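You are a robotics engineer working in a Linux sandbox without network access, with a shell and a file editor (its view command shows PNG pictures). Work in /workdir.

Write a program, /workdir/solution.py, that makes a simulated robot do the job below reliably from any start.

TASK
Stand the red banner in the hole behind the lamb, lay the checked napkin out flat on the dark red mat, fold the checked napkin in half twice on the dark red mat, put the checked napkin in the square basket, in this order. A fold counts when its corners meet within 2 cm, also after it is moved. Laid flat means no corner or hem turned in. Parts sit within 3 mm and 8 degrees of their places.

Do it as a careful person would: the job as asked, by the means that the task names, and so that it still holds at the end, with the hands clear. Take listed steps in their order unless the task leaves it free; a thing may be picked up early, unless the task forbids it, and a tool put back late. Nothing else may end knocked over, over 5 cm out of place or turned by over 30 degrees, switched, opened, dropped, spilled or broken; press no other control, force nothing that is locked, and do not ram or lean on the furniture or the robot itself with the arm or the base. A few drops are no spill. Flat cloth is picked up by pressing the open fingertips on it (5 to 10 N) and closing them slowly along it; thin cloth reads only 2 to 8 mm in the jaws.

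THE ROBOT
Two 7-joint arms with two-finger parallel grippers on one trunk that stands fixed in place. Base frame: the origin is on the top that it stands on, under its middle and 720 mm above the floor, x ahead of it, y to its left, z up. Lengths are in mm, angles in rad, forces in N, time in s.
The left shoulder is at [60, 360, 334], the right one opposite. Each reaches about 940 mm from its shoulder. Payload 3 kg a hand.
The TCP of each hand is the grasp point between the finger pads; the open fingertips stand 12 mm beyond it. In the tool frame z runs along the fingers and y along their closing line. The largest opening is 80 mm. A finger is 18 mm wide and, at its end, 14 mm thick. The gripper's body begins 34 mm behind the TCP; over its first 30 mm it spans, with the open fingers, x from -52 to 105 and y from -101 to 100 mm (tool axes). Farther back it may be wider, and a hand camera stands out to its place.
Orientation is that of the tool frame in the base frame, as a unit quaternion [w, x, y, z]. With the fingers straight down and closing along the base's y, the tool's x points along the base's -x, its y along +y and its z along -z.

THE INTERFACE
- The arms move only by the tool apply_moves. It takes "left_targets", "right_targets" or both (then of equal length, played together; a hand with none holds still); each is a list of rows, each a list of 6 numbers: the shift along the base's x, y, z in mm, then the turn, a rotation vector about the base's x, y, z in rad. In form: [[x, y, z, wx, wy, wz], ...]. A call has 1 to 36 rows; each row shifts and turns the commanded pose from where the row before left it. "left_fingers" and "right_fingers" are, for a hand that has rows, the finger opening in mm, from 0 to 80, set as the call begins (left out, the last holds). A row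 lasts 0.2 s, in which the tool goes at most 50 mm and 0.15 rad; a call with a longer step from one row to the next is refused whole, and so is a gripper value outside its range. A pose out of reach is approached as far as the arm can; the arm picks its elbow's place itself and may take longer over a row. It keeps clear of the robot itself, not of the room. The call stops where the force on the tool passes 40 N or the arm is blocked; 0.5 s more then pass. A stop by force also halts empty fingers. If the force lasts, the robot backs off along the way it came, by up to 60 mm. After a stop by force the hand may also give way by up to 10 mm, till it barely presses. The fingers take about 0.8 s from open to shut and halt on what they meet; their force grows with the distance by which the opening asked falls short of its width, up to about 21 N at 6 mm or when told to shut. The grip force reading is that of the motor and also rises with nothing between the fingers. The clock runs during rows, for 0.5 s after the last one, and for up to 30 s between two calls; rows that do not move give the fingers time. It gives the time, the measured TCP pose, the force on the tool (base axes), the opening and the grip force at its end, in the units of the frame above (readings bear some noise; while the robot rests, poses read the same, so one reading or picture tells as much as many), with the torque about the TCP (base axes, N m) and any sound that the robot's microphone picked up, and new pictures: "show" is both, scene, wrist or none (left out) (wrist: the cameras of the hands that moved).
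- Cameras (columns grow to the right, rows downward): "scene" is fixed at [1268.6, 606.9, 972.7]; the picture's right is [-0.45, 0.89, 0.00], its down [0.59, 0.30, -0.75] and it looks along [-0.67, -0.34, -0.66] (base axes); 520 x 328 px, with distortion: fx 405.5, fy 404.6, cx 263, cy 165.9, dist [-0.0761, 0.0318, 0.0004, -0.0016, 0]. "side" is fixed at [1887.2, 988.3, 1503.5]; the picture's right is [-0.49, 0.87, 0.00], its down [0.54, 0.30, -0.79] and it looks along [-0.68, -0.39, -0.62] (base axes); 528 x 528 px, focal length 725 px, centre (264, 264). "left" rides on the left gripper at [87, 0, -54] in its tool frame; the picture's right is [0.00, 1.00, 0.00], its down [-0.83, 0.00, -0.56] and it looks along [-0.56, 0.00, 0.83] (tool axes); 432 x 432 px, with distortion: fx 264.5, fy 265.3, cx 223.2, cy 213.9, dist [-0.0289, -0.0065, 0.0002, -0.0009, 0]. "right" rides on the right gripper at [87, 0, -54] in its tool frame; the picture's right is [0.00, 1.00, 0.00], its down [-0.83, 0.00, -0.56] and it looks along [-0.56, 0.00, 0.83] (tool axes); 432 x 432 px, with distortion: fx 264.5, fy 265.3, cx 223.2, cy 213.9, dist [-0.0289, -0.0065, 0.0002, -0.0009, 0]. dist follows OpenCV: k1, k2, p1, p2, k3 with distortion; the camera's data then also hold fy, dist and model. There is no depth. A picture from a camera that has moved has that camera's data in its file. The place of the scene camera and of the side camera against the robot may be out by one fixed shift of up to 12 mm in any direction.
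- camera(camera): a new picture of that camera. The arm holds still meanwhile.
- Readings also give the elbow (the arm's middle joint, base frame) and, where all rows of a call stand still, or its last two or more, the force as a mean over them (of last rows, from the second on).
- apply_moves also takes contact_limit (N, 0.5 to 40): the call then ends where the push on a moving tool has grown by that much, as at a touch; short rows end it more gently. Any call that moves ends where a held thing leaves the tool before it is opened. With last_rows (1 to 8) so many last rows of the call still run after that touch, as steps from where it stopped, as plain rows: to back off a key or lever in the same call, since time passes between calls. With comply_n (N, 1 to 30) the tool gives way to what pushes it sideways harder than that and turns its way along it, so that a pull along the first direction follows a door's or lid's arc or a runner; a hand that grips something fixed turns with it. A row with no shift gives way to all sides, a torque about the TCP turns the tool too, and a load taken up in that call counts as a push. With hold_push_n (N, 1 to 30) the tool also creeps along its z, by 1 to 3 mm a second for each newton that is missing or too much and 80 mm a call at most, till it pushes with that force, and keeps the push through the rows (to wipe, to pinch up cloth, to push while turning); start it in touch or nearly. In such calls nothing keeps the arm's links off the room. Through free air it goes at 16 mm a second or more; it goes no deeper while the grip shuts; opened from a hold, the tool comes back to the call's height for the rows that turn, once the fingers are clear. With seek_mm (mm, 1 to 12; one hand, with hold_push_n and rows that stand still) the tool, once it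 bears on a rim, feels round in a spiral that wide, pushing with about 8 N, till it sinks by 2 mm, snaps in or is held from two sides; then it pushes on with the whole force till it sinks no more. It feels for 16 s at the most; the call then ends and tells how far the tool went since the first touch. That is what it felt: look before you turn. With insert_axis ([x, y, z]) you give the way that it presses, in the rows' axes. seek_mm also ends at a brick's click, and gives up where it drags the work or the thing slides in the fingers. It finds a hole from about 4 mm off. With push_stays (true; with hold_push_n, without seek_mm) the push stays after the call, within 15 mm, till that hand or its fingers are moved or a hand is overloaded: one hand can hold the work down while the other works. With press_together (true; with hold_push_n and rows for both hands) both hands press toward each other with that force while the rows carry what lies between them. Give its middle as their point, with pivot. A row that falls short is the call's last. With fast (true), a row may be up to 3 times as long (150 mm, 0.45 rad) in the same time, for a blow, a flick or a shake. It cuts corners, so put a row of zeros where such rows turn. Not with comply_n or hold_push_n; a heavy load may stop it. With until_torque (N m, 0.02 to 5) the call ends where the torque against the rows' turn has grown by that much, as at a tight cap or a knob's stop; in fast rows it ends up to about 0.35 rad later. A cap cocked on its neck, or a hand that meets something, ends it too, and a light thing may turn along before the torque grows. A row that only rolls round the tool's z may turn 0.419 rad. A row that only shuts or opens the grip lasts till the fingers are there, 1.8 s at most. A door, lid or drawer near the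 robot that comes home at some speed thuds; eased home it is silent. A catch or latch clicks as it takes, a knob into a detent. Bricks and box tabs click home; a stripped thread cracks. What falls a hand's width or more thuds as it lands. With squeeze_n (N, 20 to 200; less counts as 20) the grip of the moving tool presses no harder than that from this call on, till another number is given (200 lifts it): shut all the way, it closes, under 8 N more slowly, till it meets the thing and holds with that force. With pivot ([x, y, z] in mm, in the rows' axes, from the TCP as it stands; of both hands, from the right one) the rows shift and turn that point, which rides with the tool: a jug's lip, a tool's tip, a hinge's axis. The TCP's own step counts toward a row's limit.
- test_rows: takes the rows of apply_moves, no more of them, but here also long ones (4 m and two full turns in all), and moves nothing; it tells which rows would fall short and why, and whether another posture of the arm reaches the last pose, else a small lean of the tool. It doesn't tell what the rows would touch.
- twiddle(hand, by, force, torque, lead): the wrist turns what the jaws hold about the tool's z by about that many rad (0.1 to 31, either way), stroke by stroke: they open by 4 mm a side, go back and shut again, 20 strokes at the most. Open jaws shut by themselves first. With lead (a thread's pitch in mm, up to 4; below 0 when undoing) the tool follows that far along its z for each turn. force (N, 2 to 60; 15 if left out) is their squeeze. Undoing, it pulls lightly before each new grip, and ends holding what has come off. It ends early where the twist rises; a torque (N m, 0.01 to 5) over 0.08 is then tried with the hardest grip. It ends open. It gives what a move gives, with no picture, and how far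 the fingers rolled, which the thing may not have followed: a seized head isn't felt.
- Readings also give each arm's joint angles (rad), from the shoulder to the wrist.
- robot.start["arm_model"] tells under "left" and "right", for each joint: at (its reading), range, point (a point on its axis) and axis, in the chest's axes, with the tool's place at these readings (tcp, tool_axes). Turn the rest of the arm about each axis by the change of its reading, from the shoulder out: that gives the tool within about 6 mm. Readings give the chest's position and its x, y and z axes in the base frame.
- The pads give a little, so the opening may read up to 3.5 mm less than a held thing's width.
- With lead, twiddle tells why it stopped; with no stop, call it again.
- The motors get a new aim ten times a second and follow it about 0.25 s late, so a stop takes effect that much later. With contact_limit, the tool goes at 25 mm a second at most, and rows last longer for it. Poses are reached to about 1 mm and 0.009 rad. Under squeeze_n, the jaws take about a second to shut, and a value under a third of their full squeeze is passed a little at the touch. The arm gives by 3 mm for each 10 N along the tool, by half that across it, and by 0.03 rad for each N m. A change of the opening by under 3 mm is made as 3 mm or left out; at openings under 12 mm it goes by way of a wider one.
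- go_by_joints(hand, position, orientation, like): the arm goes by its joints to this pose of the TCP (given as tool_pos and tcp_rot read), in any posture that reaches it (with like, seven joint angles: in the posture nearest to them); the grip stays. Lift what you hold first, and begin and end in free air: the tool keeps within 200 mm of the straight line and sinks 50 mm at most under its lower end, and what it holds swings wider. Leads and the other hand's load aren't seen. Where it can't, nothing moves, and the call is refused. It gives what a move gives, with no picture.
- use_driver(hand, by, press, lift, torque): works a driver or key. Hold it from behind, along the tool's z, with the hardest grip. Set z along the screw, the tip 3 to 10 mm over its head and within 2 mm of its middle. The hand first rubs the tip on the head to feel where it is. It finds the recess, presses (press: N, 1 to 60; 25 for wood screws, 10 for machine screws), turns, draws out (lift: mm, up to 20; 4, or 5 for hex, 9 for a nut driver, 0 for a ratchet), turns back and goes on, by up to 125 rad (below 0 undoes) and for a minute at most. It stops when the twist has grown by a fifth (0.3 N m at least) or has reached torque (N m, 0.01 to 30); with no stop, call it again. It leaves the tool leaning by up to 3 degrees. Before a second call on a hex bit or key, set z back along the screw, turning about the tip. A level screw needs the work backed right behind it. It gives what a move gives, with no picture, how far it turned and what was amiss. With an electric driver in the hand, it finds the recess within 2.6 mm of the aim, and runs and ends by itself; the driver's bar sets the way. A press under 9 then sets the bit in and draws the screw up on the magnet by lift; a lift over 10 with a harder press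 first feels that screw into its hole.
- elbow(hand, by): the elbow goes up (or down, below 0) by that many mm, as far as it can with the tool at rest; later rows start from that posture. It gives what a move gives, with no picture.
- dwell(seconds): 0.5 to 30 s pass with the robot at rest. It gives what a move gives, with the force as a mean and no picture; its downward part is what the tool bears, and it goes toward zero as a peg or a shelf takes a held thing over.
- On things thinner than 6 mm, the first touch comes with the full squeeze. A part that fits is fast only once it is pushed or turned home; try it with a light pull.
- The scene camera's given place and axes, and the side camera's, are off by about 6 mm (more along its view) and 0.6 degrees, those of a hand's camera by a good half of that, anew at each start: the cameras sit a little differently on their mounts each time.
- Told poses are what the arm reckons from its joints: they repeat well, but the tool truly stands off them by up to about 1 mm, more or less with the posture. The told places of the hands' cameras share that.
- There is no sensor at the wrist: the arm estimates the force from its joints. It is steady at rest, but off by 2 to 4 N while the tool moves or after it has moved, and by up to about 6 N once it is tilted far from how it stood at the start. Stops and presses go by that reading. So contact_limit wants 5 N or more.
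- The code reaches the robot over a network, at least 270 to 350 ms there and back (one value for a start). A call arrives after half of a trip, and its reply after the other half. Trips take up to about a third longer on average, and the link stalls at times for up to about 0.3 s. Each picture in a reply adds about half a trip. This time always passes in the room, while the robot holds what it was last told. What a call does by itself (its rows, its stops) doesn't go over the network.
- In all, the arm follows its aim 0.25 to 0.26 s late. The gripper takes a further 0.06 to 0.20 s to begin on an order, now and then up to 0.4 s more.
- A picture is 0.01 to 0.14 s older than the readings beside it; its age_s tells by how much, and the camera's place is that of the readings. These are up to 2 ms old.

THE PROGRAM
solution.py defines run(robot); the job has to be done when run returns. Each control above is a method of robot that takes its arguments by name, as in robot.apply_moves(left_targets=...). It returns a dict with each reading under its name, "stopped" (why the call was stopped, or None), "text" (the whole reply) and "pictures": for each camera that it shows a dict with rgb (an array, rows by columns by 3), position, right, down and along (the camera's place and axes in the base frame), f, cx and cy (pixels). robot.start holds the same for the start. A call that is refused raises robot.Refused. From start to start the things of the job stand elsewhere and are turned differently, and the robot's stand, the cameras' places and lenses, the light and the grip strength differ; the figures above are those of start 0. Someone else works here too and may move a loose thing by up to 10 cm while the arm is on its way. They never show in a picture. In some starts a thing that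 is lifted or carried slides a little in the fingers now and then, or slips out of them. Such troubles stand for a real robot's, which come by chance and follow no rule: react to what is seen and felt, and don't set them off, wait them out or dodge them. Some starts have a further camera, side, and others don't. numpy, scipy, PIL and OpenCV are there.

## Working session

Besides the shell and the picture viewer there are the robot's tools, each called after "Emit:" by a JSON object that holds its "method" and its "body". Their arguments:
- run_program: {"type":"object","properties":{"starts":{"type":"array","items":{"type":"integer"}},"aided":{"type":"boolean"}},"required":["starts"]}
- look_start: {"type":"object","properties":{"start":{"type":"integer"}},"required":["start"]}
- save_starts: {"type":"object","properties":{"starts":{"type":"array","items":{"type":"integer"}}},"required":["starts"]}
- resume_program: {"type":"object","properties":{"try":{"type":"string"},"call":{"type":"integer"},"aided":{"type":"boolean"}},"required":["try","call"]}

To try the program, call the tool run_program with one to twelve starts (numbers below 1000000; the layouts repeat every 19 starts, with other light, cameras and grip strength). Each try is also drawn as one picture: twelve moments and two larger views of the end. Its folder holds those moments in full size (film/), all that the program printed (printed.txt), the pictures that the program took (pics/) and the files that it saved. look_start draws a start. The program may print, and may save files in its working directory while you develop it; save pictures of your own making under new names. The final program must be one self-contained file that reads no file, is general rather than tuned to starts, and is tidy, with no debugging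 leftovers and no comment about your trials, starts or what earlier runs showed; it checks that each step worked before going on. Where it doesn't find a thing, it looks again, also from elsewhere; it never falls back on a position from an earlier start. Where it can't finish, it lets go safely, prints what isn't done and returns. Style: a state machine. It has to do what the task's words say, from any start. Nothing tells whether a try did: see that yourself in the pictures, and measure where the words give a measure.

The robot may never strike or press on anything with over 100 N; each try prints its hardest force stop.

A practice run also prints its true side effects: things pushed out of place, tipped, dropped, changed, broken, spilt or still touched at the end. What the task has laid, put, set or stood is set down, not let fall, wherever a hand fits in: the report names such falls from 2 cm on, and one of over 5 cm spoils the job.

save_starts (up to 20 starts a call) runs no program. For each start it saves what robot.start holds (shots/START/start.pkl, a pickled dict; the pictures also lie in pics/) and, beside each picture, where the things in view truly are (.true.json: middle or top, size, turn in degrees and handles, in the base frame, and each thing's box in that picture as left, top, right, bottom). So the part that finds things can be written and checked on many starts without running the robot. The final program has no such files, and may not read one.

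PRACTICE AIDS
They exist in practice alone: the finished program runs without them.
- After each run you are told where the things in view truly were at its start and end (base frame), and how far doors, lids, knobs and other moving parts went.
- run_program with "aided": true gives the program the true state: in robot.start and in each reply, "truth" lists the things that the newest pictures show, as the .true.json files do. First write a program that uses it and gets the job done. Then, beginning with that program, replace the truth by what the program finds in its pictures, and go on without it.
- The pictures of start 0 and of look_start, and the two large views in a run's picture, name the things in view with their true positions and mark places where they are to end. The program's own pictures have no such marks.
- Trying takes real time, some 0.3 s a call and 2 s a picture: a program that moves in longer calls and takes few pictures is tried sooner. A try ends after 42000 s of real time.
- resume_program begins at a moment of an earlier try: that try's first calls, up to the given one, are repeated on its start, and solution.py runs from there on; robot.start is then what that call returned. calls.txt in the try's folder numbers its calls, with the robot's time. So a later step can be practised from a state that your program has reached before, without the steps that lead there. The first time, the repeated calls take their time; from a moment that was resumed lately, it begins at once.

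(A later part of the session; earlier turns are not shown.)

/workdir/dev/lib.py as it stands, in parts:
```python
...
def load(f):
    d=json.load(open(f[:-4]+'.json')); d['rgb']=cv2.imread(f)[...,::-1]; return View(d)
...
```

```bash
cd /workdir; sed -n 420,562p src/d_job.py; cat src/c_cloth.py
```

```text
        ridge.swing(start, drop + 20, nearest_turn(facing + 90, ridge.turn, 180), step=20)
        self.check_holding(BOTH)
        descent = drop * np.array([(0.07, 1.03), (0.47, 0.88), (0.8, 0.67), (1.1, 0.39)])
        ridge.lead(start, facing, [*descent, (drop + 45, 30), (drop + 65, 24), (drop + 75, PAR('zlay',22))],
                   step=[14] * 6 + [4])
        self.arms.move_jaws({h: at(PAR('fwd',10) * heading(facing), 0) for h in BOTH}, 28)
        self.arms.rise(BOTH, TRAVEL_Z, step=25)

    def fold_once(self):
        """Lift the napkin by the middles of two opposite hems and lay it down doubled."""
        ridge = self.pinch_ridge([self.napkin.side(facing).middle_grip(12, onward) for facing, onward in ((0, PAR('d1',2.5)), (180, -PAR('d1',2.5)))], 43)
        place = self.work_place()
        self.lay_doubled(ridge, place + (0, 145), -90)
        self.napkin, self.trailing = (place, 410), 90
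        return self.inspect_napkin

    def fold_again(self):
        """Lift the strip by the middles of its long sides and lay it down doubled."""
        hems = self.napkin.side(90)
        grip, _ = hems.middle_grip(PAR('il',4), PAR('ol',2))
        opposite = grip + PAR('len',124) * left_of(hems.along) - PAR('on',5) * hems.along
        ridge = self.pinch_ridge([(grip, hems.along), (opposite, hems.along)], 46)
        start = self.mat.nearest(RUNWAY_START, -45)
        self.lay_doubled(ridge, start, RUNWAY)
        self.napkin, self.trailing = (start + 160 * heading(RUNWAY), 220), RUNWAY + 135
        return self.inspect_napkin

    def look_at_tips(self, place, course):
        """The tips that show from close by at the corner which points along course."""
        rotation = tool(course + 180, 20)
        self.arms.travel(LEFT, at(place, 150) - rotation @ CAMERA_IN_TOOL, rotation, fingers=80, picture=True)
        napkin = find_napkin(self.view(), [self.mat, self.basket], self.ground(place) + 2 * CLOTH, 120, 0.5)
        if napkin is None:
            raise Setback("the napkin's corners are not where they were")
        PAR('s%d=' % np.ptp(napkin.tips(course) @ heading(course + 90)) + _short(), 0)
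        return napkin.tips(course)

    def nip_corners(self):
        """Push the tips of the four corners onto one another from both sides."""
        course = self.napkin.box.facing(RUNWAY) + 135
        axes = np.array([heading(course), heading(course + 90)])
        ahead, aside = (self.look_at_tips(self.napkin.corner_toward(axes[0]).point, course) @ axes.T).T
        line = min(ahead.max() - 8, ahead.min() - 2)
        left, right = max(aside + ahead - line), min(aside - ahead + line)
        place, widest = (line, (left + right) / 2) @ axes, 70
        if self.basket and self.basket.holds(place):
            place = self.basket.nearest(place, -42)
            room = BASKET_SIDE / 2 - np.abs(self.basket.axes @ (place - self.basket.centre)).max()
            widest = min(46 + 2.8 * (room - 42), widest)
        if PAR('nip%d' % self.visits['nip_corners'], 1):
            self.pinch({LEFT: (place, tool(course + 180, 5))}, np.clip(left - right + 14, 46, widest), self.ground(place), depth=-0.3)
            with suppress(Slipped):
                self.arms.set_fingers([LEFT], 30)
            self.arms.go(LEFT, at(place, 52), step=15)
            self.look_at_tips(place, course)
        return self.inspect_basket

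    def inspect_basket(self):
        self.rest_right_arm()
        basket = self.basket = self.search('the basket', find_basket, self.basket and self.basket.centre)
        self.home = self.home or basket
        napkin = self.napkin = self.locate_napkin()
        if not napkin.is_folded(2):
            raise Setback('the napkin has come unfolded')
        if not basket.holds(napkin.outline, 12):
            goal, facing = self.berth()
            ready = norm(basket.centre - goal) < 12 and abs(basket.facing(facing) - facing) < 7
            return self.draw_into_basket if ready else self.bring_basket
        if self.history[-2] == 'draw_into_basket':
            return self.nip_corners
        if norm(basket.centre - self.home.centre) > 30:
            return self.return_basket
        self.steps_done = 5
        return None

    def carry_basket(self, stages):
        """Take the basket by its far wall; each stage is a place for it and that wall's bearing."""
        arms = self.arms

        def pose(centre, facing, lift):
            grip = centre + (BASKET_SIDE - BASKET_WALL) / 2 * heading(facing)
            return at(grip, MAT_TOP * self.mat.holds(centre) + BASKET_RIM - 9 + lift), tool(facing - 90)

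        first = self.basket.centre, self.basket.facing(-22)
        arms.travel(LEFT, *pose(*first, 45), fingers=26)
        arms.go(LEFT, *pose(*first, 0), step=6)
        arms.set_fingers([LEFT], 0)
        if not 3 < arms.opening(LEFT) < 12:
            raise Setback("the fingers did not close on the basket's wall")
        path = [pose(*stage, 42) for stage in (first, *stages)] + [pose(*stages[-1], lift) for lift in (10, 0.5)]
        arms.follow({LEFT: path}, step=[8] + [22] * len(stages) + [10, 3])
        centre, facing = stages[-1]
        self.basket = Box(centre + BASKET_SIDE / np.sqrt(2) * heading(facing + np.arange(45, 360, 90)).T)
        arms.set_fingers([LEFT], 22)
        arms.rise([LEFT], 80, step=15)

    def berth(self):
        """The place for the basket just beyond the napkin's crease, and the bearing that leads into it."""
        crease, facing = self.napkin.side(RUNWAY), self.napkin.box.facing(RUNWAY)
        return crease.middle_grip(0, 4)[0] + (BASKET_SIDE / 2 + PAR('gap',42)) * heading(facing), facing

    def bring_basket(self):
        """Both hands cannot reach the basket where it stands, so bring it to the napkin."""
        goal, facing = self.berth()
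        self.carry_basket([(np.array([goal[0], self.basket.centre[1]]), self.basket.facing(-22)),
                           (goal + (0, 90), facing - 90), (goal, facing - 90)])
        return self.inspect_basket

    def grip_crease(self):
        """Pin the layers near each end of the crease with one fingertip, and stand the crease up with the other."""
        arms, facing, opening = self.arms, self.napkin.box.facing(RUNWAY), PAR('ro', 36)
        root = self.napkin.side(RUNWAY).middle_grip(PAR('rb', 25) + 2 * self.visits['draw_into_basket'] - 2)[0]
        ridge = Ridge(arms, 122, facing - 90, -23)
        self.press({hand: (root + opening / 2 * heading(facing) - 62 * heading(yaw), tool(yaw, ridge.pitch, roll))
                    for hand, yaw, roll in ((LEFT, facing - 90, -PAR('rr',2)), (RIGHT, facing + 90, PAR('rr',2)))}, opening, MAT_TOP + 1.5 * CLOTH, PAR('rd', 2))
        PAR('F%d,%d=' % tuple(arms.force(h)[2] for h in BOTH), 0)
        arms.move_jaws({hand: at(-PAR('rs', 0.5) * opening * heading(facing), 0) for hand in BOTH}, 0)
        ridge.lead(root, facing, [(0, 34)], step=6); PAR('g%.1f,%.1f=' % tuple(map(arms.opening, BOTH)), 0)
        self.check_holding(BOTH)
        return ridge, root, facing

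    def draw_into_basket(self):
        """Held by both ends of its crease the napkin keeps its shape; draw it in over the rim that way."""
        arms, basket = self.arms, self.basket
        ridge, root, facing = self.grip_crease()
        rim = (basket.centre - root) @ heading(facing) - BASKET_SIDE / 2
        end = rim + BASKET_SIDE - BASKET_WALL - PAR('end',56)
        ridge.lead(root, facing, [(rim - 30, 58), (rim + 40, 58), (rim + 100, 36), (end - 10, 29), (end, 27)], step=[10] * 4 + [4])
        arms.move_jaws({hand: at(10 * heading(facing), 0) for hand in BOTH}, 28)
        arms.rise(BOTH, TRAVEL_Z, step=25)
        self.napkin = (basket.centre, BASKET_SIDE)
        return self.inspect_basket

    def return_basket(self):
        centre, home = self.basket.centre, self.home
        self.carry_basket([(centre + (0, 90), RUNWAY - 90), (np.array([centre[0], home.centre[1]]), home.yaw),
                                        (home.centre, home.yaw)])
        self.napkin = (home.centre, BASKET_SIDE)
        return self.inspect_basket


def run(robot):
    Job(robot).run()


# ---------------------------------------------------------------- the napkin's shape

def left_of(direction):
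    return np.array([-direction[1], direction[0]])


def deal(grips):
    """Which hand takes which of two grips, each a place and a closing direction."""
    return dict(zip(BOTH, sorted(grips, key=lambda grip: grip[0] @ heading(-55))))


class Corner:
    """A corner of an outline, with the directions of the hems that leave it."""

    def __init__(self, outline, index):
        self.index = index
        self.ahead, self.behind, meet = self.hems(outline, 6, 32)
        self.angle = (bearing(self.behind) - bearing(self.ahead)) % 360
        self.inward = heading(bearing(self.ahead) + self.angle / 2)
        self.point = meet if norm(meet - outline[index]) < 7 else outline[index]
        self.ideal = self.hems(outline, 22, 70)[2]
        self.blunt = float(((outline - self.ideal) @ self.inward).min())

    def hems(self, outline, near, far):
        """The directions of the two hems between those distances from the corner, and where their lines meet."""
        arms = [outline[(self.index + sign * np.arange(near, far)) % len(outline)] for sign in (1, -1)]
        ahead, behind = (unit(outer.mean(0) - inner.mean(0)) for inner, outer in (np.split(arm, 2) for arm in arms))
        run = np.linalg.lstsq(np.c_[ahead, -behind], arms[1].mean(0) - arms[0].mean(0), rcond=None)[0][0]
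        return ahead, behind, arms[0].mean(0) + run * ahead


class Napkin:
    """The napkin's outline from above: anticlockwise points, a millimetre apart."""

    def __init__(self, outline, whole):
        self.whole = whole
        smooth = ndimage.gaussian_filter1d(outline, 2.0, axis=0, mode='wrap')
        self.outline = resample(np.r_[smooth, smooth[:1]], 1.0)
        self.share = area(self.outline) / NAPKIN_SIDE ** 2
        self.box = Box(self.outline)

    def peaks(self, span):
        """The indices at which the outline juts out sharply, taken over that span to either side."""
        ahead, behind = (np.roll(self.outline, shift, 0) - self.outline for shift in (-span, span))
        angle = np.degrees(np.arctan2(*behind.T[::-1]) - np.arctan2(*ahead.T[::-1])) % 360
        sharpest = angle == ndimage.minimum_filter1d(angle, 2 * span + 1, mode='wrap')
        return np.flatnonzero(sharpest & (angle < 130))

    def corners(self):
        return [Corner(self.outline, index) for index in self.peaks(20)]

    def tips(self, course):
        """The tips of the layers that show at the corner which points along course."""
        front = self.outline[np.argmax(self.outline @ heading(course))]
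        return np.array([front] + [p for p in self.outline[self.peaks(5)]
                                   if norm(p - front) < 36 and (front - p) @ heading(course) < 16])

    def nose(self, course, width):
        """The middle of the line across that corner where it has grown to this width."""
        axes = np.array([heading(course), heading(course + 90)])
        ahead, aside = (self.outline[np.argsort(-self.outline @ axes[0])] @ axes.T).T
        left, right = np.maximum.accumulate(aside), np.minimum.accumulate(aside)
        index = np.argmax(left - right > width) - 1
        return (ahead[index], (left[index] + right[index]) / 2) @ axes

    def corner_toward(self, direction):
        return Corner(self.outline, int(np.argmax(self.outline @ direction)))

    def stretch(self, first, second):
        """The outline from one corner on to another."""
        count = (second.index - first.index) % len(self.outline) + 1
        return np.roll(self.outline, -first.index, 0)[:count]

    def side(self, facing):
        """The side whose outward bearing is nearest to facing."""
        return Side(self, *(self.corner_toward(heading(self.box.facing(facing) + turn)) for turn in (-45, 45)))

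    def sides(self):
        return [self.side(self.box.yaw + turn) for turn in (0, 90, 180, 270)]

    def best_hem(self, facing):
        """The stretch within reach that looks most like a whole hem and faces that way, or None."""
        sides = [Side(self, a, b) for a, b in permutations(self.corners(), 2)]
        hems = [s for s in sides if 200 < s.length < 320 and s.flaw() < 140 * self.share and s.in_reach()]
        return min(hems, default=None, key=lambda s: s.flaw() - 25 * heading(s.facing) @ heading(facing))

    def diagonal(self):
        """Grips for two corners that lie so far apart that they are opposite ones, or None."""
        first, second = (self.corner_toward(sign * self.box.axes[np.argmax(self.box.size)]) for sign in (1, -1))
        grips = [(c.point + 32 * c.inward, left_of(c.inward)) for c in (first, second)]
        in_reach = all(can_press(hand, place) for hand, (place, _) in deal(grips).items())
        return grips if in_reach and norm(first.point - second.point) > 365 else None

    def bluntest_corner(self):
        return max((side.first for side in self.sides()), key=lambda corner: corner.blunt)

    def is_taut(self):
        return self.share > 0.92 and all(s.length > 278 and s.bend < 18 for s in self.sides())

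    def is_flat(self):
        return self.is_taut() and self.bluntest_corner().blunt < 11.5

    def is_folded(self, times):
        short, long = np.sort(self.box.size)
        if times == 1:
            return 0.46 < self.share < 0.54 and short < 175 and 285 < long < 325
        return 0.21 < self.share < 0.3 and long < 180


class Side:
    """The part of a napkin's outline between two of its corners."""

    def __init__(self, napkin, first, second):
        self.first, self.second = first, second
        self.points = napkin.stretch(first, second)
        self.length = norm(second.point - first.point)
        self.along = unit(second.point - first.point)
        self.facing = bearing(self.along) - 90
        self.bend = float(np.abs((self.points - first.point) @ left_of(self.along)).max())

    def flaw(self):
        """How unlike a whole hem with two square corners this side is."""
        skew = sum(max(abs(corner.angle - 90) - 20, 0) for corner in (self.first, self.second))
        return abs(self.length - NAPKIN_SIDE) + abs(len(self.points) - NAPKIN_SIDE) + self.bend + skew

    def in_reach(self):
        return all(can_press(hand, place) for hand, (place, _) in deal(self.corner_grips()).items())

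    def middle_grip(self, inset, onward=0.0):
        """A place set in from the side's middle, and the side's direction there."""
        run = (self.points - self.first.point) @ self.along - onward
        a, b = (self.points[np.argmin(np.abs(run - self.length / 2 - reach))] for reach in (-30, 30))
        return (a + b) / 2 + inset * left_of(unit(b - a)), unit(b - a)

    def corner_grips(self, depth=33.0, inset=12.0):
        """For each end, a place on the adjoining side and a closing direction across this one."""
        ends = ((self.first.point, self.first.behind, self.first.ahead),
                (self.second.point, self.second.ahead, self.second.behind))
        return [(point + depth * adjoining + inset * own, unit(adjoining + left_of(self.along)))
                for point, adjoining, own in ends]


def find_napkin(view, grounds, z, half=340, cell=1.0):
    """The napkin, or None. On the grounds' warm colours all of it shows, elsewhere its blue checks do."""
    plan = Plan(view, at(view.origin, z), half, cell)
    r, _, b = channels(plan.rgb)
    on_ground = np.any([plan.within(ground.corners(-10)) for ground in grounds if ground], 0)
    checks = plan.closed(is_blue(plan.rgb) & plan.seen, 22)
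    cloth = plan.opened(np.where(on_ground, (b > 0.8 * r) & plan.seen, checks), 5)
    for outline in plan.outlines(cloth)[:4]:
        inside = plan.within(outline)
        if area(outline) > 5000 and checks[inside].mean() > 0.6 and np.percentile(r[inside], 85) > 0.5:
            rim = ndimage.binary_dilation(inside, iterations=3)
            return Napkin(outline, whole=bool(plan.seen[rim].all()))
    return None
```

```bash
cd /workdir; cat src/b_vision.py; cat dev/log.py; cat mk.sh; cat dev/res.py; cat dev/tb.sh
```

```text
# ---------------------------------------------------------------- pictures

class View:
    """A picture of the left hand's camera with its geometry; the table's grey has colour 1, 1, 1."""

    def __init__(self, reply, white, mount_error):
        picture = reply['pictures'][LEFT]
        w, x, y, z = reply['left_tcp_rot']
        self.tool_rotation = Rotation.from_quat([x, y, z, w]).as_matrix()
        self.tool_position = np.array(reply['left_tool_pos'], float)
        self.origin = np.array(picture['position'], float) + self.tool_rotation @ mount_error
        self.axes = np.array([picture['right'], picture['down'], picture['along']], float)
        self.focal = picture['f']
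        self.lens = np.array([[self.focal, 0, picture['cx']],
                              [0, picture.get('fy') or self.focal, picture['cy']], [0, 0, 1.0]])
        dist = picture.get('dist')
        self.dist = np.zeros(5) if dist is None else np.array(dist, float)
        self.rgb = cv2.GaussianBlur((np.asarray(picture['rgb']) / white).astype(np.float32), (0, 0), 0.6)
        self.clear = self._past_fingers(reply['left_gripper_width'])

    def _past_fingers(self, opening):
        """The pixels that the hand itself does not hide."""
        clear = np.ones(self.rgb.shape[:2], np.uint8)
        half = opening / 2 - 4
        tips = np.array([[11.0, -half, 13.0], [11.0, half, 13.0]]) @ self.tool_rotation.T
        (left, row), (right, _) = self.pixel(self.tool_position + tips).astype(int)
        clear[row:, :left] = clear[row:, right:] = clear[row + 115:] = 0
        return clear

    def pixel(self, points):
        local = (np.asarray(points, float) - self.origin) @ self.axes.T
        depth = np.maximum(local[..., 2], 1e-3)
        x, y = np.clip(local[..., 0] / depth, -3, 3), np.clip(local[..., 1] / depth, -3, 3)
        k1, k2, p1, p2, k3 = self.dist
        r2 = np.minimum(x * x + y * y, 2.0)
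        gain = 1 + r2 * (k1 + r2 * (k2 + r2 * k3))
        bent = np.stack([x * gain + 2 * p1 * x * y + p2 * (r2 + 2 * x * x),
                         y * gain + 2 * p2 * x * y + p1 * (r2 + 2 * y * y)], -1)
        return bent * np.diag(self.lens)[:2] + self.lens[:2, 2]

    def ray(self, pixels):
        pixels = np.asarray(pixels, float)
        flat = cv2.undistortPoints(pixels.reshape(-1, 1, 2), self.lens, self.dist).reshape(-1, 2)
        rays = np.c_[flat, np.ones(len(flat))] @ self.axes
        return (rays / np.linalg.norm(rays, axis=1, keepdims=True)).reshape(pixels.shape[:-1] + (3,))

    def on_level(self, pixels, z):
        rays = self.ray(pixels)
        return self.origin + rays * (z - self.origin[2]) / np.minimum(rays[..., 2:], -1e-3)

    def scale(self, point):
        """Pixels per mm at a point."""
        return self.focal / max((point - self.origin) @ self.axes[2], 1.0)

    def sample(self, grid):
        """The colours at a grid of points, and which of the points are in clear view."""
        u, v = np.moveaxis(self.pixel(grid).astype(np.float32), -1, 0)
        return (cv2.remap(self.rgb, u, v, cv2.INTER_LINEAR),
                cv2.remap(self.clear, u, v, cv2.INTER_NEAREST) > 0)


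class Plan:
    """A square of a view, redrawn from straight above at the level of its centre."""

    def __init__(self, view, centre, half, cell=1.0):
        self.low, self.cell = np.asarray(centre[:2], float) - half, cell
        ticks = np.arange(0, 2 * half, cell)
        x, y = np.meshgrid(ticks + self.low[0], ticks + self.low[1])
        self.rgb, self.seen = view.sample(np.dstack([x, y, np.full_like(x, centre[2])]))

    def disc(self, diameter):
        size = int(diameter / self.cell) | 1
        return cv2.getStructuringElement(cv2.MORPH_ELLIPSE, (size, size))

    def closed(self, mask, diameter):
        return cv2.morphologyEx(mask.astype(np.uint8), cv2.MORPH_CLOSE, self.disc(diameter)) > 0

    def opened(self, mask, diameter):
        return cv2.morphologyEx(mask.astype(np.uint8), cv2.MORPH_OPEN, self.disc(diameter)) > 0

    def within(self, polygon):
        mask = np.zeros(self.seen.shape, np.uint8)
        return cv2.fillPoly(mask, [np.round((polygon - self.low) / self.cell).astype(np.int32)], 1) > 0

    def outlines(self, mask):
        """The outlines of a mask's patches in the base frame, anticlockwise, the largest first."""
        found = cv2.findContours(mask.astype(np.uint8), cv2.RETR_EXTERNAL, cv2.CHAIN_APPROX_NONE)[0]
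        found = sorted(found, key=cv2.contourArea, reverse=True)
        return [c[::-1, 0] * self.cell + self.low for c in found]


class Box:
    """The smallest rectangle round an outline; size[0] runs along yaw, which lies near the base's x."""

    def __init__(self, outline):
        self.yaw = nearest_turn(cv2.minAreaRect(outline.astype(np.float32))[2], 0, 90)
        self.axes = np.array([heading(self.yaw), heading(self.yaw + 90)])
        local = outline @ self.axes.T
        self.size = local.max(0) - local.min(0)
        self.centre = (local.max(0) + local.min(0)) / 2 @ self.axes

    def facing(self, about):
        """The outward bearing of the side that faces most nearly that way."""
        return nearest_turn(self.yaw, about, 90)

    def corners(self, margin=0.0):
        signs = np.array([[-1, -1], [1, -1], [1, 1], [-1, 1]])
        return self.centre + signs * (self.size / 2 + margin) @ self.axes

    def nearest(self, point, margin):
        half = self.size / 2 + margin
        return self.centre + np.clip((point - self.centre) @ self.axes.T, -half, half) @ self.axes

    def holds(self, points, margin=0.0):
        return bool((np.abs((points - self.centre) @ self.axes.T) <= self.size / 2 + margin).all())


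def area(outline):
    return cv2.contourArea(outline.astype(np.float32))


def channels(rgb):
    return np.moveaxis(rgb, -1, 0)


def is_red(rgb):
    r, g, b = channels(rgb)
    return (g < 0.55 * r) & (b < 0.6 * r) & (r > 0.12)


def is_green(rgb):
    r, g, b = channels(rgb)
    return (g > 1.25 * r) & (g > 1.5 * b) & (g > r + 0.06)


def is_yellow(rgb, dimmest=0.5):
    r, g, b = channels(rgb)
    return (g > 0.52 * r) & (g < r) & (b < 0.36 * g) & (r > dimmest)


def is_wood(rgb):
    r, g, b = channels(rgb)
    return (g > 0.55 * r) & (g < 0.92 * r) & (b < 0.7 * r) & (r > 0.5)


def is_brown(rgb):
    r, g, b = channels(rgb)
    return (g > 0.5 * r) & (g < 0.87 * r) & (b < 0.78 * r) & (r < 0.75)


def is_blue(rgb):
    r, _, b = channels(rgb)
    return b > 1.2 * r + 0.04


def patches(mask, least):
    """The pixels (column, row) of each connected patch of a mask, the largest first."""
    labels, _ = ndimage.label(mask)
    found = []
    for number, (rows, columns) in enumerate(ndimage.find_objects(labels), 1):
        pixels = np.argwhere(labels[rows, columns] == number)[:, ::-1] + (columns.start, rows.start)
        if len(pixels) >= least:
            found.append(pixels)
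    return sorted(found, key=len, reverse=True)


def triangulate(sightings):
    """The point nearest to the rays of some (view, pixel) pairs, and by how much they miss it."""
    across = [(np.eye(3) - np.outer(v.ray(p), v.ray(p)), v.origin) for v, p in sightings]
    point = np.linalg.lstsq(sum(m for m, _ in across), sum(m @ o for m, o in across), rcond=None)[0]
    return point, max(norm(m @ (point - o)) for m, o in across)


def table_colour(view):
    """The colour of the grey table under the camera, or None."""
    plan = Plan(view, at(view.origin, 0), 260, 4)
    colours = plan.rgb[plan.seen]
    colours = colours[(colours.min(1) > 0.55 * colours.max(1)) & (colours.min(1) > 45)]
    if len(colours) < 500:
        return None
    return np.median(colours / colours[:, 1:2], 0) * np.percentile(colours[:, 1], 60)


def find_mount_error(view):
    """How far the camera sits from its told place, from the open black pads seen against the mat."""
    r, g, _ = channels(view.rgb)
    redness = r - g
    dark = (redness < 0.5 * np.median(redness[view.clear > 0])) & (g < 0.42)
    dark[:int(view.lens[1, 2]) + 40] = False
    pads = patches(ndimage.binary_opening(dark, np.ones((5, 5))), 1200)
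    if len(pads) != 2:
        return None
    first, second = view.ray(sorted((p.mean(0) for p in pads), key=lambda p: p[0])) @ view.tool_rotation
    far = np.linalg.lstsq(np.c_[-first, second], [0, PADS_APART, 0], rcond=None)[0]
    camera = (view.origin - view.tool_position) @ view.tool_rotation
    error = PADS_IN_TOOL - camera - (first * far[0] + second * far[1]) / 2
    return error if norm(error) < 18 else None


def find_mat(view):
    """The box round as much of the mat as the view shows, or None."""
    plan = Plan(view, at(view.origin, MAT_TOP), 480, 2)
    outlines = plan.outlines(plan.opened(is_red(plan.rgb) & plan.seen, 24))
    if not outlines or area(outlines[0]) < 22000:
        return None
    return Box(outlines[0])


def find_basket(view):
    plan = Plan(view, at(view.origin, BASKET_RIM), 440, 2)
    wood = plan.closed(plan.opened(is_wood(plan.rgb) & plan.seen, 4), 22)
    for outline in plan.outlines(plan.opened(ndimage.binary_fill_holes(wood), 50)):
        box = Box(outline)
        if np.abs(box.size - BASKET_SIDE).max() < 30:
            return box
    return None


def find_hole(view):
    """The mouth of the hole, a black disc in the lamb's green base, or None."""
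    green = is_green(view.rgb)
    brightness = view.rgb[..., 1]
    dark = brightness < 0.45 * ndimage.grey_closing(brightness, 19)
    rows, columns = np.indices(green.shape)
    for pixels in patches(dark & (view.clear > 0), 8):
        centre = pixels.mean(0)
        radius = HOLE_RADIUS * view.scale(view.on_level(centre, HOLE_TOP))
        if not 0.3 < len(pixels) / (np.pi * radius ** 2) < 1.8:
            continue
        for _ in range(3):
            distance = np.hypot(columns - centre[0], rows - centre[1])
            ring = (distance > radius + 1.5) & (distance < radius + 3)
            weight = np.clip(0.8 - brightness / max(np.median(brightness[ring]), 0.01), 1e-6, 0.6)
            centre = np.array(ndimage.center_of_mass(weight * (distance < radius + 2.5))[::-1])
        if green[ring].mean() > 0.65 and dark[ring].mean() < 0.05:
            return view.on_level(centre, HOLE_TOP)
    return None


def find_lamb(view):
    """Roughly where the lamb's green base is, or None."""
    plan = Plan(view, at(view.origin, HOLE_TOP), 440, 2)
    for outline in plan.outlines(plan.closed(is_green(plan.rgb) & plan.seen, 30)):
        box = Box(outline)
        if area(outline) > 700 and box.size.max() < 150 and box.size.min() < 85:
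            return box.centre
    return None


def find_block(view):
    """Roughly where the dark block is that the banner first stands in, or None."""
    plan = Plan(view, at(view.origin, BLOCK_TOP), 440, 2)
    solid = plan.opened(plan.closed(plan.opened(is_brown(plan.rgb) & plan.seen, 10), 16), 26)
    for outline in plan.outlines(solid):
        box = Box(outline)
        if area(outline) > 1300 and box.size.max() < 95:
            return box.centre
    return None


def yellow_spots(view, near, z, reach):
    """The small yellow patches that would lie within reach of a place if they were at height z."""
    spots = []
    for pixels in patches(is_yellow(view.rgb) & (view.clear > 0), 12):
        place = view.on_level(pixels.mean(0), z)
        if np.ptp(pixels, axis=0).max() / view.scale(place) < 34 and norm(place[:2] - near[:2]) < reach:
            spots.append(pixels.mean(0))
    return spots


def find_ball(views, near):
    """The ball on top of an upright banner that stands at about a given place, or None."""
    sightings = [(view, pixel) for view in views for pixel in yellow_spots(view, near, BALL_HEIGHT, 35)]
    fits = [triangulate(pair) for pair in combinations(sightings, 2) if pair[0][0] is not pair[1][0]]
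    fits = [(miss + 0.3 * abs(point[2] - BALL_HEIGHT), point) for point, miss in fits]
    miss, point = min(fits, key=lambda fit: fit[0], default=(np.inf, None))
    return point if miss < 3.5 else None


def find_flag(views, ball):
    """The bearing of an upright banner's flag, from the yellow cross on it, or None."""
    offsets = [(view.on_level(pixel, CROSS_HEIGHT) - ball)[:2]
               for view in views for pixel in yellow_spots(view, ball, CROSS_HEIGHT, CROSS_OUT + 7)
               if norm(pixel - view.pixel(ball)) > 1.5 * BALL_RADIUS * view.scale(ball)]
    offsets = [offset for offset in offsets if norm(offset) > CROSS_OUT - 7]
    return bearing(np.mean(offsets, 0)) if offsets else None


def find_held_ball(view):
    """The pixel of the ball of a banner between the fingers, or None."""
    yellow = is_yellow(view.rgb, dimmest=0.15)
    yellow[:int(view.pixel(view.tool_position)[1]) - 40] = False
    depth = ndimage.distance_transform_edt(ndimage.binary_fill_holes(yellow))
    if depth.max() < 12:
        return None
    return np.argwhere(depth > depth.max() - 1.5).mean(0)[::-1]


def find_foot(view):
    """The pixel of the middle of a held pole's foot, seen against the lamb's base, or None."""
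    r, g, b = channels(view.rgb)
    wood = np.minimum(r, 1.4 * g) - b
    column, row = view.pixel(view.tool_position + view.tool_rotation @ [9, 0, 16]).astype(int)
    strip = np.zeros(wood.shape, bool)
    strip[:row, column - 26:column + 27] = True
    poles = [p for p in patches(strip & (wood > 0.3), 300) if p[:, 1].max() > row - 25]
    if not poles:
        return None
    top = poles[0][:, 1].min()
    middle = int(round(poles[0][poles[0][:, 1] < top + 8, 0].mean()))
    if top < 8:
        return None
    across = wood[top + 4:top + 9, middle - 9:middle + 10].mean(0)
    weight = np.clip(across / across.max() - 0.35, 0, 0.3)
    along = wood[top - 6:top + 7, middle - 1:middle + 2].mean(1)
    behind, level = along[:3].mean(), along[-3:].mean()
    if level < behind + 0.15 or weight[0] + weight[-1] > 0.2:
        return None
    end = top + 6.5 - np.clip((along - behind) / (level - behind) * 2 - 0.5, 0, 1).sum()
    radius = POLE_RADIUS * view.scale(view.tool_position - (POLE_LENGTH - GRIP_BELOW_BALL) * UP)
    return np.array([middle + weight @ np.arange(-9, 10) / weight.sum(), end + radius])


def find_held_pole(view):
    """The foot and the upward axis of a pole that runs through the TCP, or None."""
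    ball_pixel, foot_pixel = find_held_ball(view), find_foot(view)
    if ball_pixel is None or foot_pixel is None:
        return None
    to_ball, to_foot = view.ray([ball_pixel, foot_pixel])
    axis = UP
    for _ in range(8):
        ball = to_ball * np.linalg.lstsq(np.c_[to_ball, -axis], view.tool_position - view.origin, rcond=None)[0][0]
        along = ball @ to_foot
        foot = to_foot * (along + np.sqrt(max(POLE_LENGTH ** 2 - ball @ ball + along ** 2, 0)))
        axis = unit(ball - foot)
    return view.origin + foot, axis


# ======== development only
import pickle, traceback, time
_F = open('log.txt', 'w')
def LOG(*a): print(*a, file=_F, flush=True)
TR = {}; KEEP = []; STATE = ['']; NCALL = [0]
def _rel(C):
    a = 45 if C[0, 1] < 250 else 90; M = np.array([at(heading(a), 0), at(heading(a + 90), 0), UP])
    return ''.join('(%d,%d,%d)' % tuple(np.round(M @ (C[i] - C[0]))) for i in (3, 2, 1))
def _nap():
    t = TR.get('checked napkin')
    if not t: return ''
    C = np.array(t['own_corners']); d = lambda i, j: norm(C[i] - C[j])
    if max(d(*k) for k in combinations(range(4),2))<90: return 'nap Q%d c1=%s top%d rel3,2,1 %s' % (max(d(*k) for k in combinations(range(4),2)), '%d,%d,%d' % tuple(C[1]), t['top_z'], _rel(C))
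    if max(d(0,3),d(1,2))<90: return 'nap H c0=%s c1=%s top%d 3-0 %s 2-1 %s' % ('%d,%d,%d' % tuple(C[0]), '%d,%d,%d' % tuple(C[1]), t['top_z'], '(%d,%d,%d)' % tuple(C[3]-C[0]), '(%d,%d,%d)' % tuple(C[2]-C[1]))
    return 'nap %s top%d open%.2f d01,23,03,12,02,13=%s' % (' '.join('%d,%d,%d' % tuple(p) for p in C), t['top_z'], t['lies_open'], [round(d(*k)) for k in ((0,1),(2,3),(0,3),(1,2),(0,2),(1,3))])
def _short():
    t = TR.get('checked napkin')
    if not t: return ''
    C = np.array(t['own_corners']); D = sorted(round(norm(C[i] - C[j])) for i, j in combinations(range(4), 2))
    return '%.2f%s' % (t['lies_open'], '/%d' % D[-1] if D[-1] < 80 else '/%d,%d' % (D[0], D[1]) if D[1] < 60 else '')
_send = Arms.send
def send(self, rows, fingers=None, **o):
    if DEV.get('pics') and STATE[0] in DEV['pics']: o['show'] = 'both'
    before = self.reply
    try: _send(self, rows, fingers, **o)
    finally:
        Q = self.reply; NCALL[0] += 1
        LOG('  #%d t%.0f' % (NCALL[0], Q['t']), ' | '.join('%s %s F%s w%.1f j%.1f' % (h[0], Q[h + '_tool_pos'], [round(f) for f in Q[h + '_wrist_force']], Q[h + '_gripper_width'], Q[h + '_joint angles'][2]) for h in rows), Q['stopped'] or '', *[l for l in Q['text'].split('\n') if 'sound' in l or 'short' in l])
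        if Q is not before and Q.get('pictures'):
            for t in Q.get('truth') or []:
                if 'centre' in t and t['name'] in ('checked napkin', 'easter banner', 'plaster lamb', 'square basket', 'banner block', 'dark red mat'):
                    old = TR.get(t['name']); TR[t['name']] = t
                    if t['name'] == 'checked napkin':
                        if not old or old['own_corners'] != t['own_corners']: LOG('     ', _nap())
                    elif not old or norm(np.subtract(old['centre'], t['centre'])) > 1.5: LOG('     ', t['name'], t['centre'], t['yaw'], t['tilt'], t['foot_top_z'])
            q = dict(Q); q['pictures'] = {k: v for k, v in Q['pictures'].items() if k == LEFT}; KEEP.append((NCALL[0], STATE[0], q))
Arms.send = send
_elbow = Arms.raise_elbow
def elbow(self, h):
    b = self.reply; _elbow(self, h)
    if b is not self.reply: NCALL[0] += 1; LOG('  #%d elbow' % NCALL[0], h, b[h + '_joint angles'][2], self.reply[h + '_joint angles'][2], self.reply[h + '_tool_pos'])
Arms.raise_elbow = elbow
class Stop(BaseException): pass
TRACE = []
def _wrap(name):
    f = getattr(Job, name)
    def g(self):
        if name in DEV.get('stop', ()) and self.visits[name] >= DEV['stop'][name]: raise Stop
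        STATE[0] = name; LOG('==', name, 'after call', NCALL[0])
        pickle.dump({k: v for k, v in vars(self).items() if k in ('white', 'mount_error', 'hole', 'ball', 'steps_done')} | {'mat': self.mat and self.mat.corners()}, open('state.pkl', 'wb'))
        try: return f(self)
        finally:
            if name in ('inspect_napkin', 'inspect_basket') and isinstance(self.napkin, Napkin):
                n = self.napkin; LOG('   seen share %.3f' % n.share, 'box', n.box.size.round(), 'sides', [(round(s.length), round(s.bend), round(s.first.angle)) for s in n.sides()], 'corners', [s.first.point.round().tolist() for s in n.sides()])
                TRACE.append('[%s]' % (_short() + (_rel(np.array(TR['checked napkin']['own_corners'])) if TR and self.history[-2] in ('fold_again', 'draw_into_basket', 'return_basket') else '')))
            elif name not in ('survey','take_banner','check_banner'): TRACE.append(name[:4])
    g.__name__ = name; setattr(Job, name, g)
for _n in [n for n in vars(Job) if n.split('_')[0] in ('survey', 'find', 'take', 'plant', 'inspect', 'fetch', 'spread', 'fold', 'tow', 'raise', 'shake', 'open', 'smooth', 'tidy', 'stroke', 'nip', 'bring', 'draw', 'return') or n in ('check_banner', 'check_basket')]: _wrap(_n)
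CYCLE = [0]
def PAR(name, default):
    if '=' in name: LOG('   ', name); TRACE.append(name)
    V = DEV.get('V', [{}]); return V[CYCLE[0] % len(V)].get(name, DEV.get(name, default))
LAY = {0: {'plaster lamb': [226.0, 230.0], 'dark red mat': [447.0, -151.0], 'banner block': [432.0, 241.0]}, 1: {'plaster lamb': [292.0, 217.0], 'dark red mat': [414.0, -150.0], 'banner block': [433.0, 227.0]}, 2: {'plaster lamb': [277.0, 204.0], 'dark red mat': [414.0, -145.0], 'banner block': [406.0, 241.0]}, 3: {'plaster lamb': [225.0, 224.0], 'banner block': [433.0, 244.0], 'dark red mat': [419.0, -157.0]}, 4: {'plaster lamb': [275.0, 246.0], 'dark red mat': [438.0, -153.0], 'banner block': [438.0, 236.0]}, 5: {'plaster lamb': [269.0, 225.0], 'banner block': [438.0, 254.0], 'dark red mat': [398.0, -149.0]}, 6: {'plaster lamb': [268.0, 437.0], 'dark red mat': [394.0, 46.0]}, 7: {'plaster lamb': [273.0, 198.0], 'dark red mat': [402.0, -154.0], 'banner block': [405.0, 243.0]}, 8: {'plaster lamb': [288.0, 199.0], 'dark red mat': [413.0, -155.0], 'banner block': [449.0, 230.0]}, 9: {'plaster lamb': [278.0, 445.0], 'dark red mat': [394.0, 48.0]}, 10: {'plaster lamb': [241.0, 214.0], 'banner block': [451.0, 239.0], 'dark red mat': [405.0, -152.0]}, 11: {'plaster lamb': [214.0, 226.0], 'dark red mat': [414.0, -150.0], 'banner block': [357.0, 249.0]}, 12: {'plaster lamb': [257.0, 237.0], 'banner block': [457.0, 228.0], 'dark red mat': [417.0, -155.0]}, 13: {'plaster lamb': [285.0, 226.0], 'banner block': [435.0, 232.0], 'dark red mat': [447.0, -157.0]}, 14: {'plaster lamb': [251.0, 217.0], 'banner block': [411.0, 229.0], 'dark red mat': [420.0, -154.0]}, 15: {'plaster lamb': [286.0, 211.0], 'banner block': [467.0, 235.0], 'dark red mat': [432.0, -155.0]}, 16: {'plaster lamb': [229.0, 228.0], 'banner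 block': [343.0, 251.0], 'dark red mat': [404.0, -149.0]}, 17: {'plaster lamb': [267.0, 217.0], 'dark red mat': [424.0, -152.0], 'banner block': [383.0, 232.0]}, 18: {'plaster lamb': [271.0, 226.0], 'dark red mat': [406.0, -148.0], 'banner block': [404.0, 245.0]}}
def run(robot):
    if 'R' in DEV:
        T = {t['name']: t['centre'][:2] for t in robot.start['truth'] if 'centre' in t}
        lay = min(LAY, key=lambda s: np.mean([norm(np.subtract(T[n], p)) for n, p in LAY[s].items() if n in T]))
        DEV.update(DEV['R'][(lay - DEV['first']) % 19 % len(DEV['R'])]); TRACE.append(str(DEV['R'][(lay - DEV['first']) % 19 % len(DEV['R'])]).replace("'", '').replace(' ', ''))
        LOG('PARS', TRACE[-1])
    job = Job(robot); t0 = time.time()
    try:
        if 'resume' in DEV: DEV['resume'](job)
        else: job.run()
    except Stop: pass
    except Exception: print(traceback.format_exc()[-900:])
    print(*TRACE, 't=%.0f' % job.arms.reply['t'], 'real %.0f' % (time.time() - t0))
    pickle.dump((job.white, job.mount_error, job.mat and job.mat.corners(), KEEP), open('keep.pkl', 'wb'))
#!/bin/sh
# mk.sh 'DEV dict' [extra files]
cd /workdir; D="$1"; shift; { cat src/[a-z]_*.py; for f in "$@"; do cat $f; done; echo; echo "DEV = $D"; cat dev/log.py; } > solution.py; python3 -m py_compile solution.py
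# res.py RUN START steps_done 'DEV extras' [files]: builds a solution that resumes with exp(job) (default: run from inspect_napkin)
import sys,pickle,subprocess,numpy as np
run,start,done=map(int,sys.argv[1:4]); w,e,mat,_=pickle.load(open('/workdir/runs/%03d_start%d/keep.pkl'%(run,start),'rb'))
open('/workdir/tmp/res_.py','w').write(f'''

def exp(job): job.run(job.inspect_napkin if {done} else job.find_banner)
def resume(job):
    job.white=np.array({w.tolist()}); job.mount_error=np.array({e.tolist()}); job.mat=Box(np.array({mat.tolist()})); job.steps_done={done}; job.hole=np.array({pickle.load(open('/workdir/runs/%03d_start%d/state.pkl'%(run,start),'rb'))['hole'].tolist()})
    job.napkin=(job.arms.position(LEFT)[:2]+(-66,0),300)
    exp(job)
''')
subprocess.run(['/workdir/mk.sh',"{'resume':resume,%s}"%sys.argv[4],'tmp/res_.py']+sys.argv[5:])
#!/bin/bash
# tb.sh RUN: flat corner heights, fold-1 jaws/offsets, fold-2 jaws/offsets
cd /workdir
for d in runs/$(printf %03d $1)_start*; do f=$d/log.txt; echo -n "${d##*start}: "; grep -E "^ +nap [0-9]" $f | tail -1 | awk '{split($2,a,",");split($3,b,",");split($4,c,",");split($5,d,","); printf "z[%s %s %s %s] ", a[3],b[3],c[3],d[3]}'
sed -n '/== fold_once/,/== inspect/p' $f | grep -E " 1(69|70|71)\.[0-9]\]" | tail -1 | grep -oE "w[0-9.]+" | tr '\n' ' '
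grep -E "^ +nap H" $f | head -1 | awk '{printf "%s %s  ", $7,$9}'
sed -n '/== fold_again/,/== inspect/p' $f | grep -E " 1(69|70|71)\.[0-9]\]" | head -1 | grep -oE "w[0-9.]+" | tr '\n' ' '
grep -E "^ +nap Q" $f | head -1 | awk '{printf "%s %s %s", $2,$4,$6}';  echo; done
```

```bash
cd /workdir; for r in 101 106 108 112; do dev/tb.sh $r; done; cat runs/112_start210/printed.txt; python3 -c "
import json,glob
f=sorted(glob.glob('shots/*/pics/*scene*.true.json'))[0]
d=json.load(open(f))
for t in (d if isinstance(d,list) else d.get('things',d)):
    if 'napkin' in str(t)[:60]: print(t)
"; cat dev/iv.py dev/lr.py dev/ls.py; cat dev/x36.py
```

```text
190: z[5 14 5 5] w1.9 w1.9 (-10,-6,0) (-6,-5,-7)  w2.2 w1.7 Q29 top22 (-9,-13,0)
191: z[5 12 12 5] w2.0 w2.3 (-8,-7,0) (-5,-3,-7)  w2.3 w1.7 Q29 top23 (-10,-13,0)
192: z[5 5 5 5] w1.9 w1.9 (-9,-6,0) (-4,-1,0)  w2.6 w1.9 Q27 top33 (-8,-13,0)
193: z[1 5 16 24] w2.0 w2.0 (-8,-7,0) (-3,-6,-1)  w2.7 w1.7 Q13 top32 (-1,-5,1)
194: z[6 11 5 33] w2.0 w2.0 (-7,-6,0) (-4,-1,0)  w2.3 w2.0 Q13 top26 (-5,-13,0)
195: z[5 5 5 5] w2.3 w2.1 (-12,4,0) (-14,-6,0)  w2.3 w1.7 Q22 top30 (10,15,0)
196: z[5 6 5 5] w2.5 w2.0 (-7,-7,0) (-6,-2,-1)  w2.8 w2.0 Q16 top30 (-6,-15,0)
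197: z[5 13 9 5] w2.4 w2.4 (-7,-6,0) (-7,0,-11)  w2.7 w1.9 Q16 top26 (-6,-14,0)
198: z[5 6 5 5] w2.0 w2.3 (-8,-5,0) (-5,-2,-4)  w3.0 w2.0 Q20 top22 (-6,-9,0)
199: z[5 5 5 5] w2.1 w2.1 (-7,-8,0) (-1,-7,-1)  w4.2 w1.9 Q20 top30 (0,-6,1)
200: z[5 13 8 5] w2.2 w1.8 (-6,-8,0) (-5,-3,-8)  w2.2 w1.8 Q20 top32 (-6,-6,0)
201: z[5 5 5 5] w2.0 w2.0 (-11,-4,0) (-4,-5,0)  w2.9 w2.4 Q17 top21 (-2,-10,1)
202: z[5 10 5 5] w1.9 w2.2 (-8,-6,0) (-4,-5,-4)  w2.2 w1.9 Q13 top31 (-2,-5,0)
203: z[5 5 23 5] w1.8 w1.8 (-19,-14,0) (-1,-9,1)  
204: z[5 5 5 5] w1.9 w1.9 (-9,-7,0) (-4,-3,0)  w2.7 w1.9 Q22 top23 (-5,-9,0)
205: z[5 12 10 5] w1.8 w1.8 (-7,-8,0) (-6,-3,-9)  w2.3 w1.8 Q21 top22 (-4,-8,0)
206: z[5 5 8 5] w2.4 w2.2 (-7,-7,0) (-4,-2,0)  w4.2 w1.9 Q24 top22 (-5,-9,1)
207: z[5 8 5 5] w1.8 w1.8 (-9,-7,0) (-4,-5,-5)  w2.2 w1.8 Q25 top32 (-6,-10,0)
197: (-7,-6,0) (-7,0,-11)  w2.7 w2.0 Q20 top23 (6,-12,1)
208: z[5 13 5 5] w1.9 w1.9 (-9,-7,0) (-5,-2,-7)  w2.4 w1.6 Q20 top36 (-6,-2,0)(-16,13,0)(-11,11,7)
209: z[5 9 5 5] w2.0 w1.7 (-3,-16,0) (-5,-2,-4)  w2.7 w1.9 Q22 top24 (-6,-15,1)(-9,8,0)(-4,3,9)
210: z[5 5 5 5] w1.9 w2.3 (-17,14,0) (-18,-6,1)  w2.1 w1.7 Q46 top29 (9,30,0)(1,28,2)(23,40,0)
211: z[5 5 5 5] w2.2 w1.9 (-9,-5,0) (-4,-5,0)  w2.4 w1.8 Q18 top31 (-6,-11,0)(-15,6,0)(-10,6,1)
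212: z[5 21 5 5] w1.9 w1.8 (-3,-13,0) (-9,1,-18)  w2.4 w1.8 Q21 top28 (-6,-6,0)(-13,11,0)(-5,4,19)
213: z[5 16 5 5] w2.0 w2.0 (-8,-7,0) (-8,-1,-11)  w3.1 w2.0 Q24 top25 (-4,-10,1)(-8,-9,3)(12,-1,15)
214: z[5 11 5 5] w2.0 w2.2 (-9,-7,0) (-10,-1,-6)  w2.4 w3.3 Q17 top23 (-5,-13,1)(-16,-1,2)(-6,-1,9)
215: z[5 9 5 5] w1.9 w1.9 (-7,-7,0) (-3,-2,-3)  w1.9 w1.9 Q70 top35 (-7,62,0)(-13,69,1)(-15,45,4)
find plan [0.48] fetc [0.78] spre [1.00] smoo [1.00] fold [0.52/19,22] fold [0.27/47(9,30,0)(1,28,2)(23,40,0)] s24=0.27/47 nip_ [0.27/47] brin [0.27/47] F4,0= g2.7,1.5= draw [0.27/40(19,23,-1)(15,15,2)(33,22,0)] s30=0.27/40 nip_ [0.27/40] retu [0.26/39(19,24,-1)(15,15,2)(32,22,0)] t=404 real 605
{'name': 'checked napkin', 'centre': [599.0, 322.0, 11.0], 'corners': [[504.0, 440.0, 1.0], [507.0, 224.0, 1.0], [690.0, 192.0, 1.0], [683.0, 427.0, 1.0]], 'top_z': 45.0, 'own_corners': [[504.0, 440.0, 1.0], [507.0, 224.0, 1.0], [690.0, 192.0, 1.0], [683.0, 427.0, 1.0]], 'lies_open': 0.48, 'box': [231, 218, 333, 287]}
# iv.py RUN[:starts] [scale]: plan views of every inspection that differs from the one before
from k import *
a=sys.argv[1].split(':'); run=int(a[0]); rows=[]; S=int((sys.argv+[0,0])[2] or 170)
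for s in (map(int,a[1].split(',')) if len(a)>1 else starts(run)):
    k=K(run,s); ims=[]; L=open('/workdir/runs/%03d_start%d/log.txt'%(run,s)).read().split('\n')
    acts=[(int(l.split()[-1]),l.split()[1]) for l in L if l.startswith('==') and 'inspect' not in l and 'check_b' not in l]; shots={}
    for n,st,q in k.keep:
        if st in ('inspect_napkin','check_basket'): shots[([(0,'')]+[x for x in acts if x[0]<n])[-1]]=(n,q)
    for (c,name),(n,q) in shots.items():
        v=View(q,k.white,k.err); t=thing(q,'checked napkin'); N=find_napkin(v,[k.mat],5.3); c=N.box.centre if N else v.origin
        half=230 if N is None or N.box.size.max()>220 else 130
        P=Plan(v,at(c,5),half,1); im=u8(P.rgb)
        im=cv2.resize(np.ascontiguousarray(im.transpose(1,0,2)),(S,S),interpolation=cv2.INTER_AREA)
        if t:
            for i,p in enumerate(t['own_corners']): cv2.circle(im,tuple(((np.array(p[:2])-P.low)*S/2/half)[::-1].astype(int).tolist()),2,(0,255,0),-1)
        cv2.putText(im,'%d %s %d'%(s,name[:6],n),(3,12),0,0.4,(0,255,255),1); ims.append(im)
    ims=eval('ims[%s]'%(sys.argv+[':']*3)[3]) if len(sys.argv)>3 else ims
    for i in range(0,len(ims),10): rows.append(hcat(ims[i:i+10]))
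PER=int(sys.argv[4]) if len(sys.argv)>4 else 1
cv2.imwrite('/workdir/tmp/m.png',vcat([hcat(rows[i:i+PER]) for i in range(0,len(rows),PER)]))
# lr.py RUN[:start] slice size: left and right wrist pictures taken together (cropped), plus scene
from k import *
import os
a=sys.argv[1].split(':'); S=int(sys.argv[3])
fs=sorted(glob.glob('/workdir/runs/%03d_start%s/pics/*_right.png'%(int(a[0]),a[1] if len(a)>1 else '*')))
fs=[f for f in fs if os.path.exists(f.replace('right','left'))]
fs=eval('fs[%s]'%sys.argv[2]); ims=[]
for f in fs:
    col=[cv2.resize(cv2.imread(f.replace('right',c))[200:400,70:370],(S,S*2//3),interpolation=cv2.INTER_AREA) for c in ('left','right')]
    im=np.vstack(col); cv2.putText(im,f.split('/')[-3][-3:]+':'+f.split('/')[-1][:3],(3,12),0,0.4,(0,255,255),1); ims.append(im)
sheet(ims,1320//S)
# ls.py RUN[:start] n cam [size]: the last n pictures of a camera
from k import *
a=sys.argv[1].split(':'); cam=sys.argv[3]
fs=sorted(glob.glob('/workdir/runs/%03d_start%s/pics/*_%s.png'%(int(a[0]),a[1] if len(a)>1 else '*',cam)))
fs=eval('fs[%s]'%sys.argv[2]); S=int((sys.argv+[0])[4] or 216); ims=[]
for f in fs:
    im=cv2.imread(f)
    if len(sys.argv)>5: im=im[170:400,108:338]
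    if cam=='scene': im=im[130:290,230:390]
    if cam=='side': im=im[220:440,190:410]
    im=cv2.resize(im,(S,S),interpolation=cv2.INTER_AREA if S<im.shape[0] else cv2.INTER_CUBIC); cv2.putText(im,f.split('/')[-1][:3],(3,12),0,0.4,(0,255,255),1); ims.append(im)
sheet(ims,1320//S)

def exp(self):
    arms = self.arms; STATE[0]='x'
    def say(tag):
        self.rest_right_arm(); self.napkin=self.locate_napkin(); print(tag,*TRACE,_nap()[4:],self.napkin.box.size.round()); TRACE.clear()
    say('start')
    for k,v in enumerate(DEV['V']):
        CYCLE[0]=k
        try:
            ridge,root,facing=self.grip_crease()
            ridge.lead(root,facing,[(20,58),(45,36),(60,22)],step=8)
        except Setback as e: print(e); facing=45
        arms.move_jaws({h: at(10*heading(facing), 0) for h in BOTH}, 28); arms.rise(BOTH,200,step=25)
        say(str(v))
```

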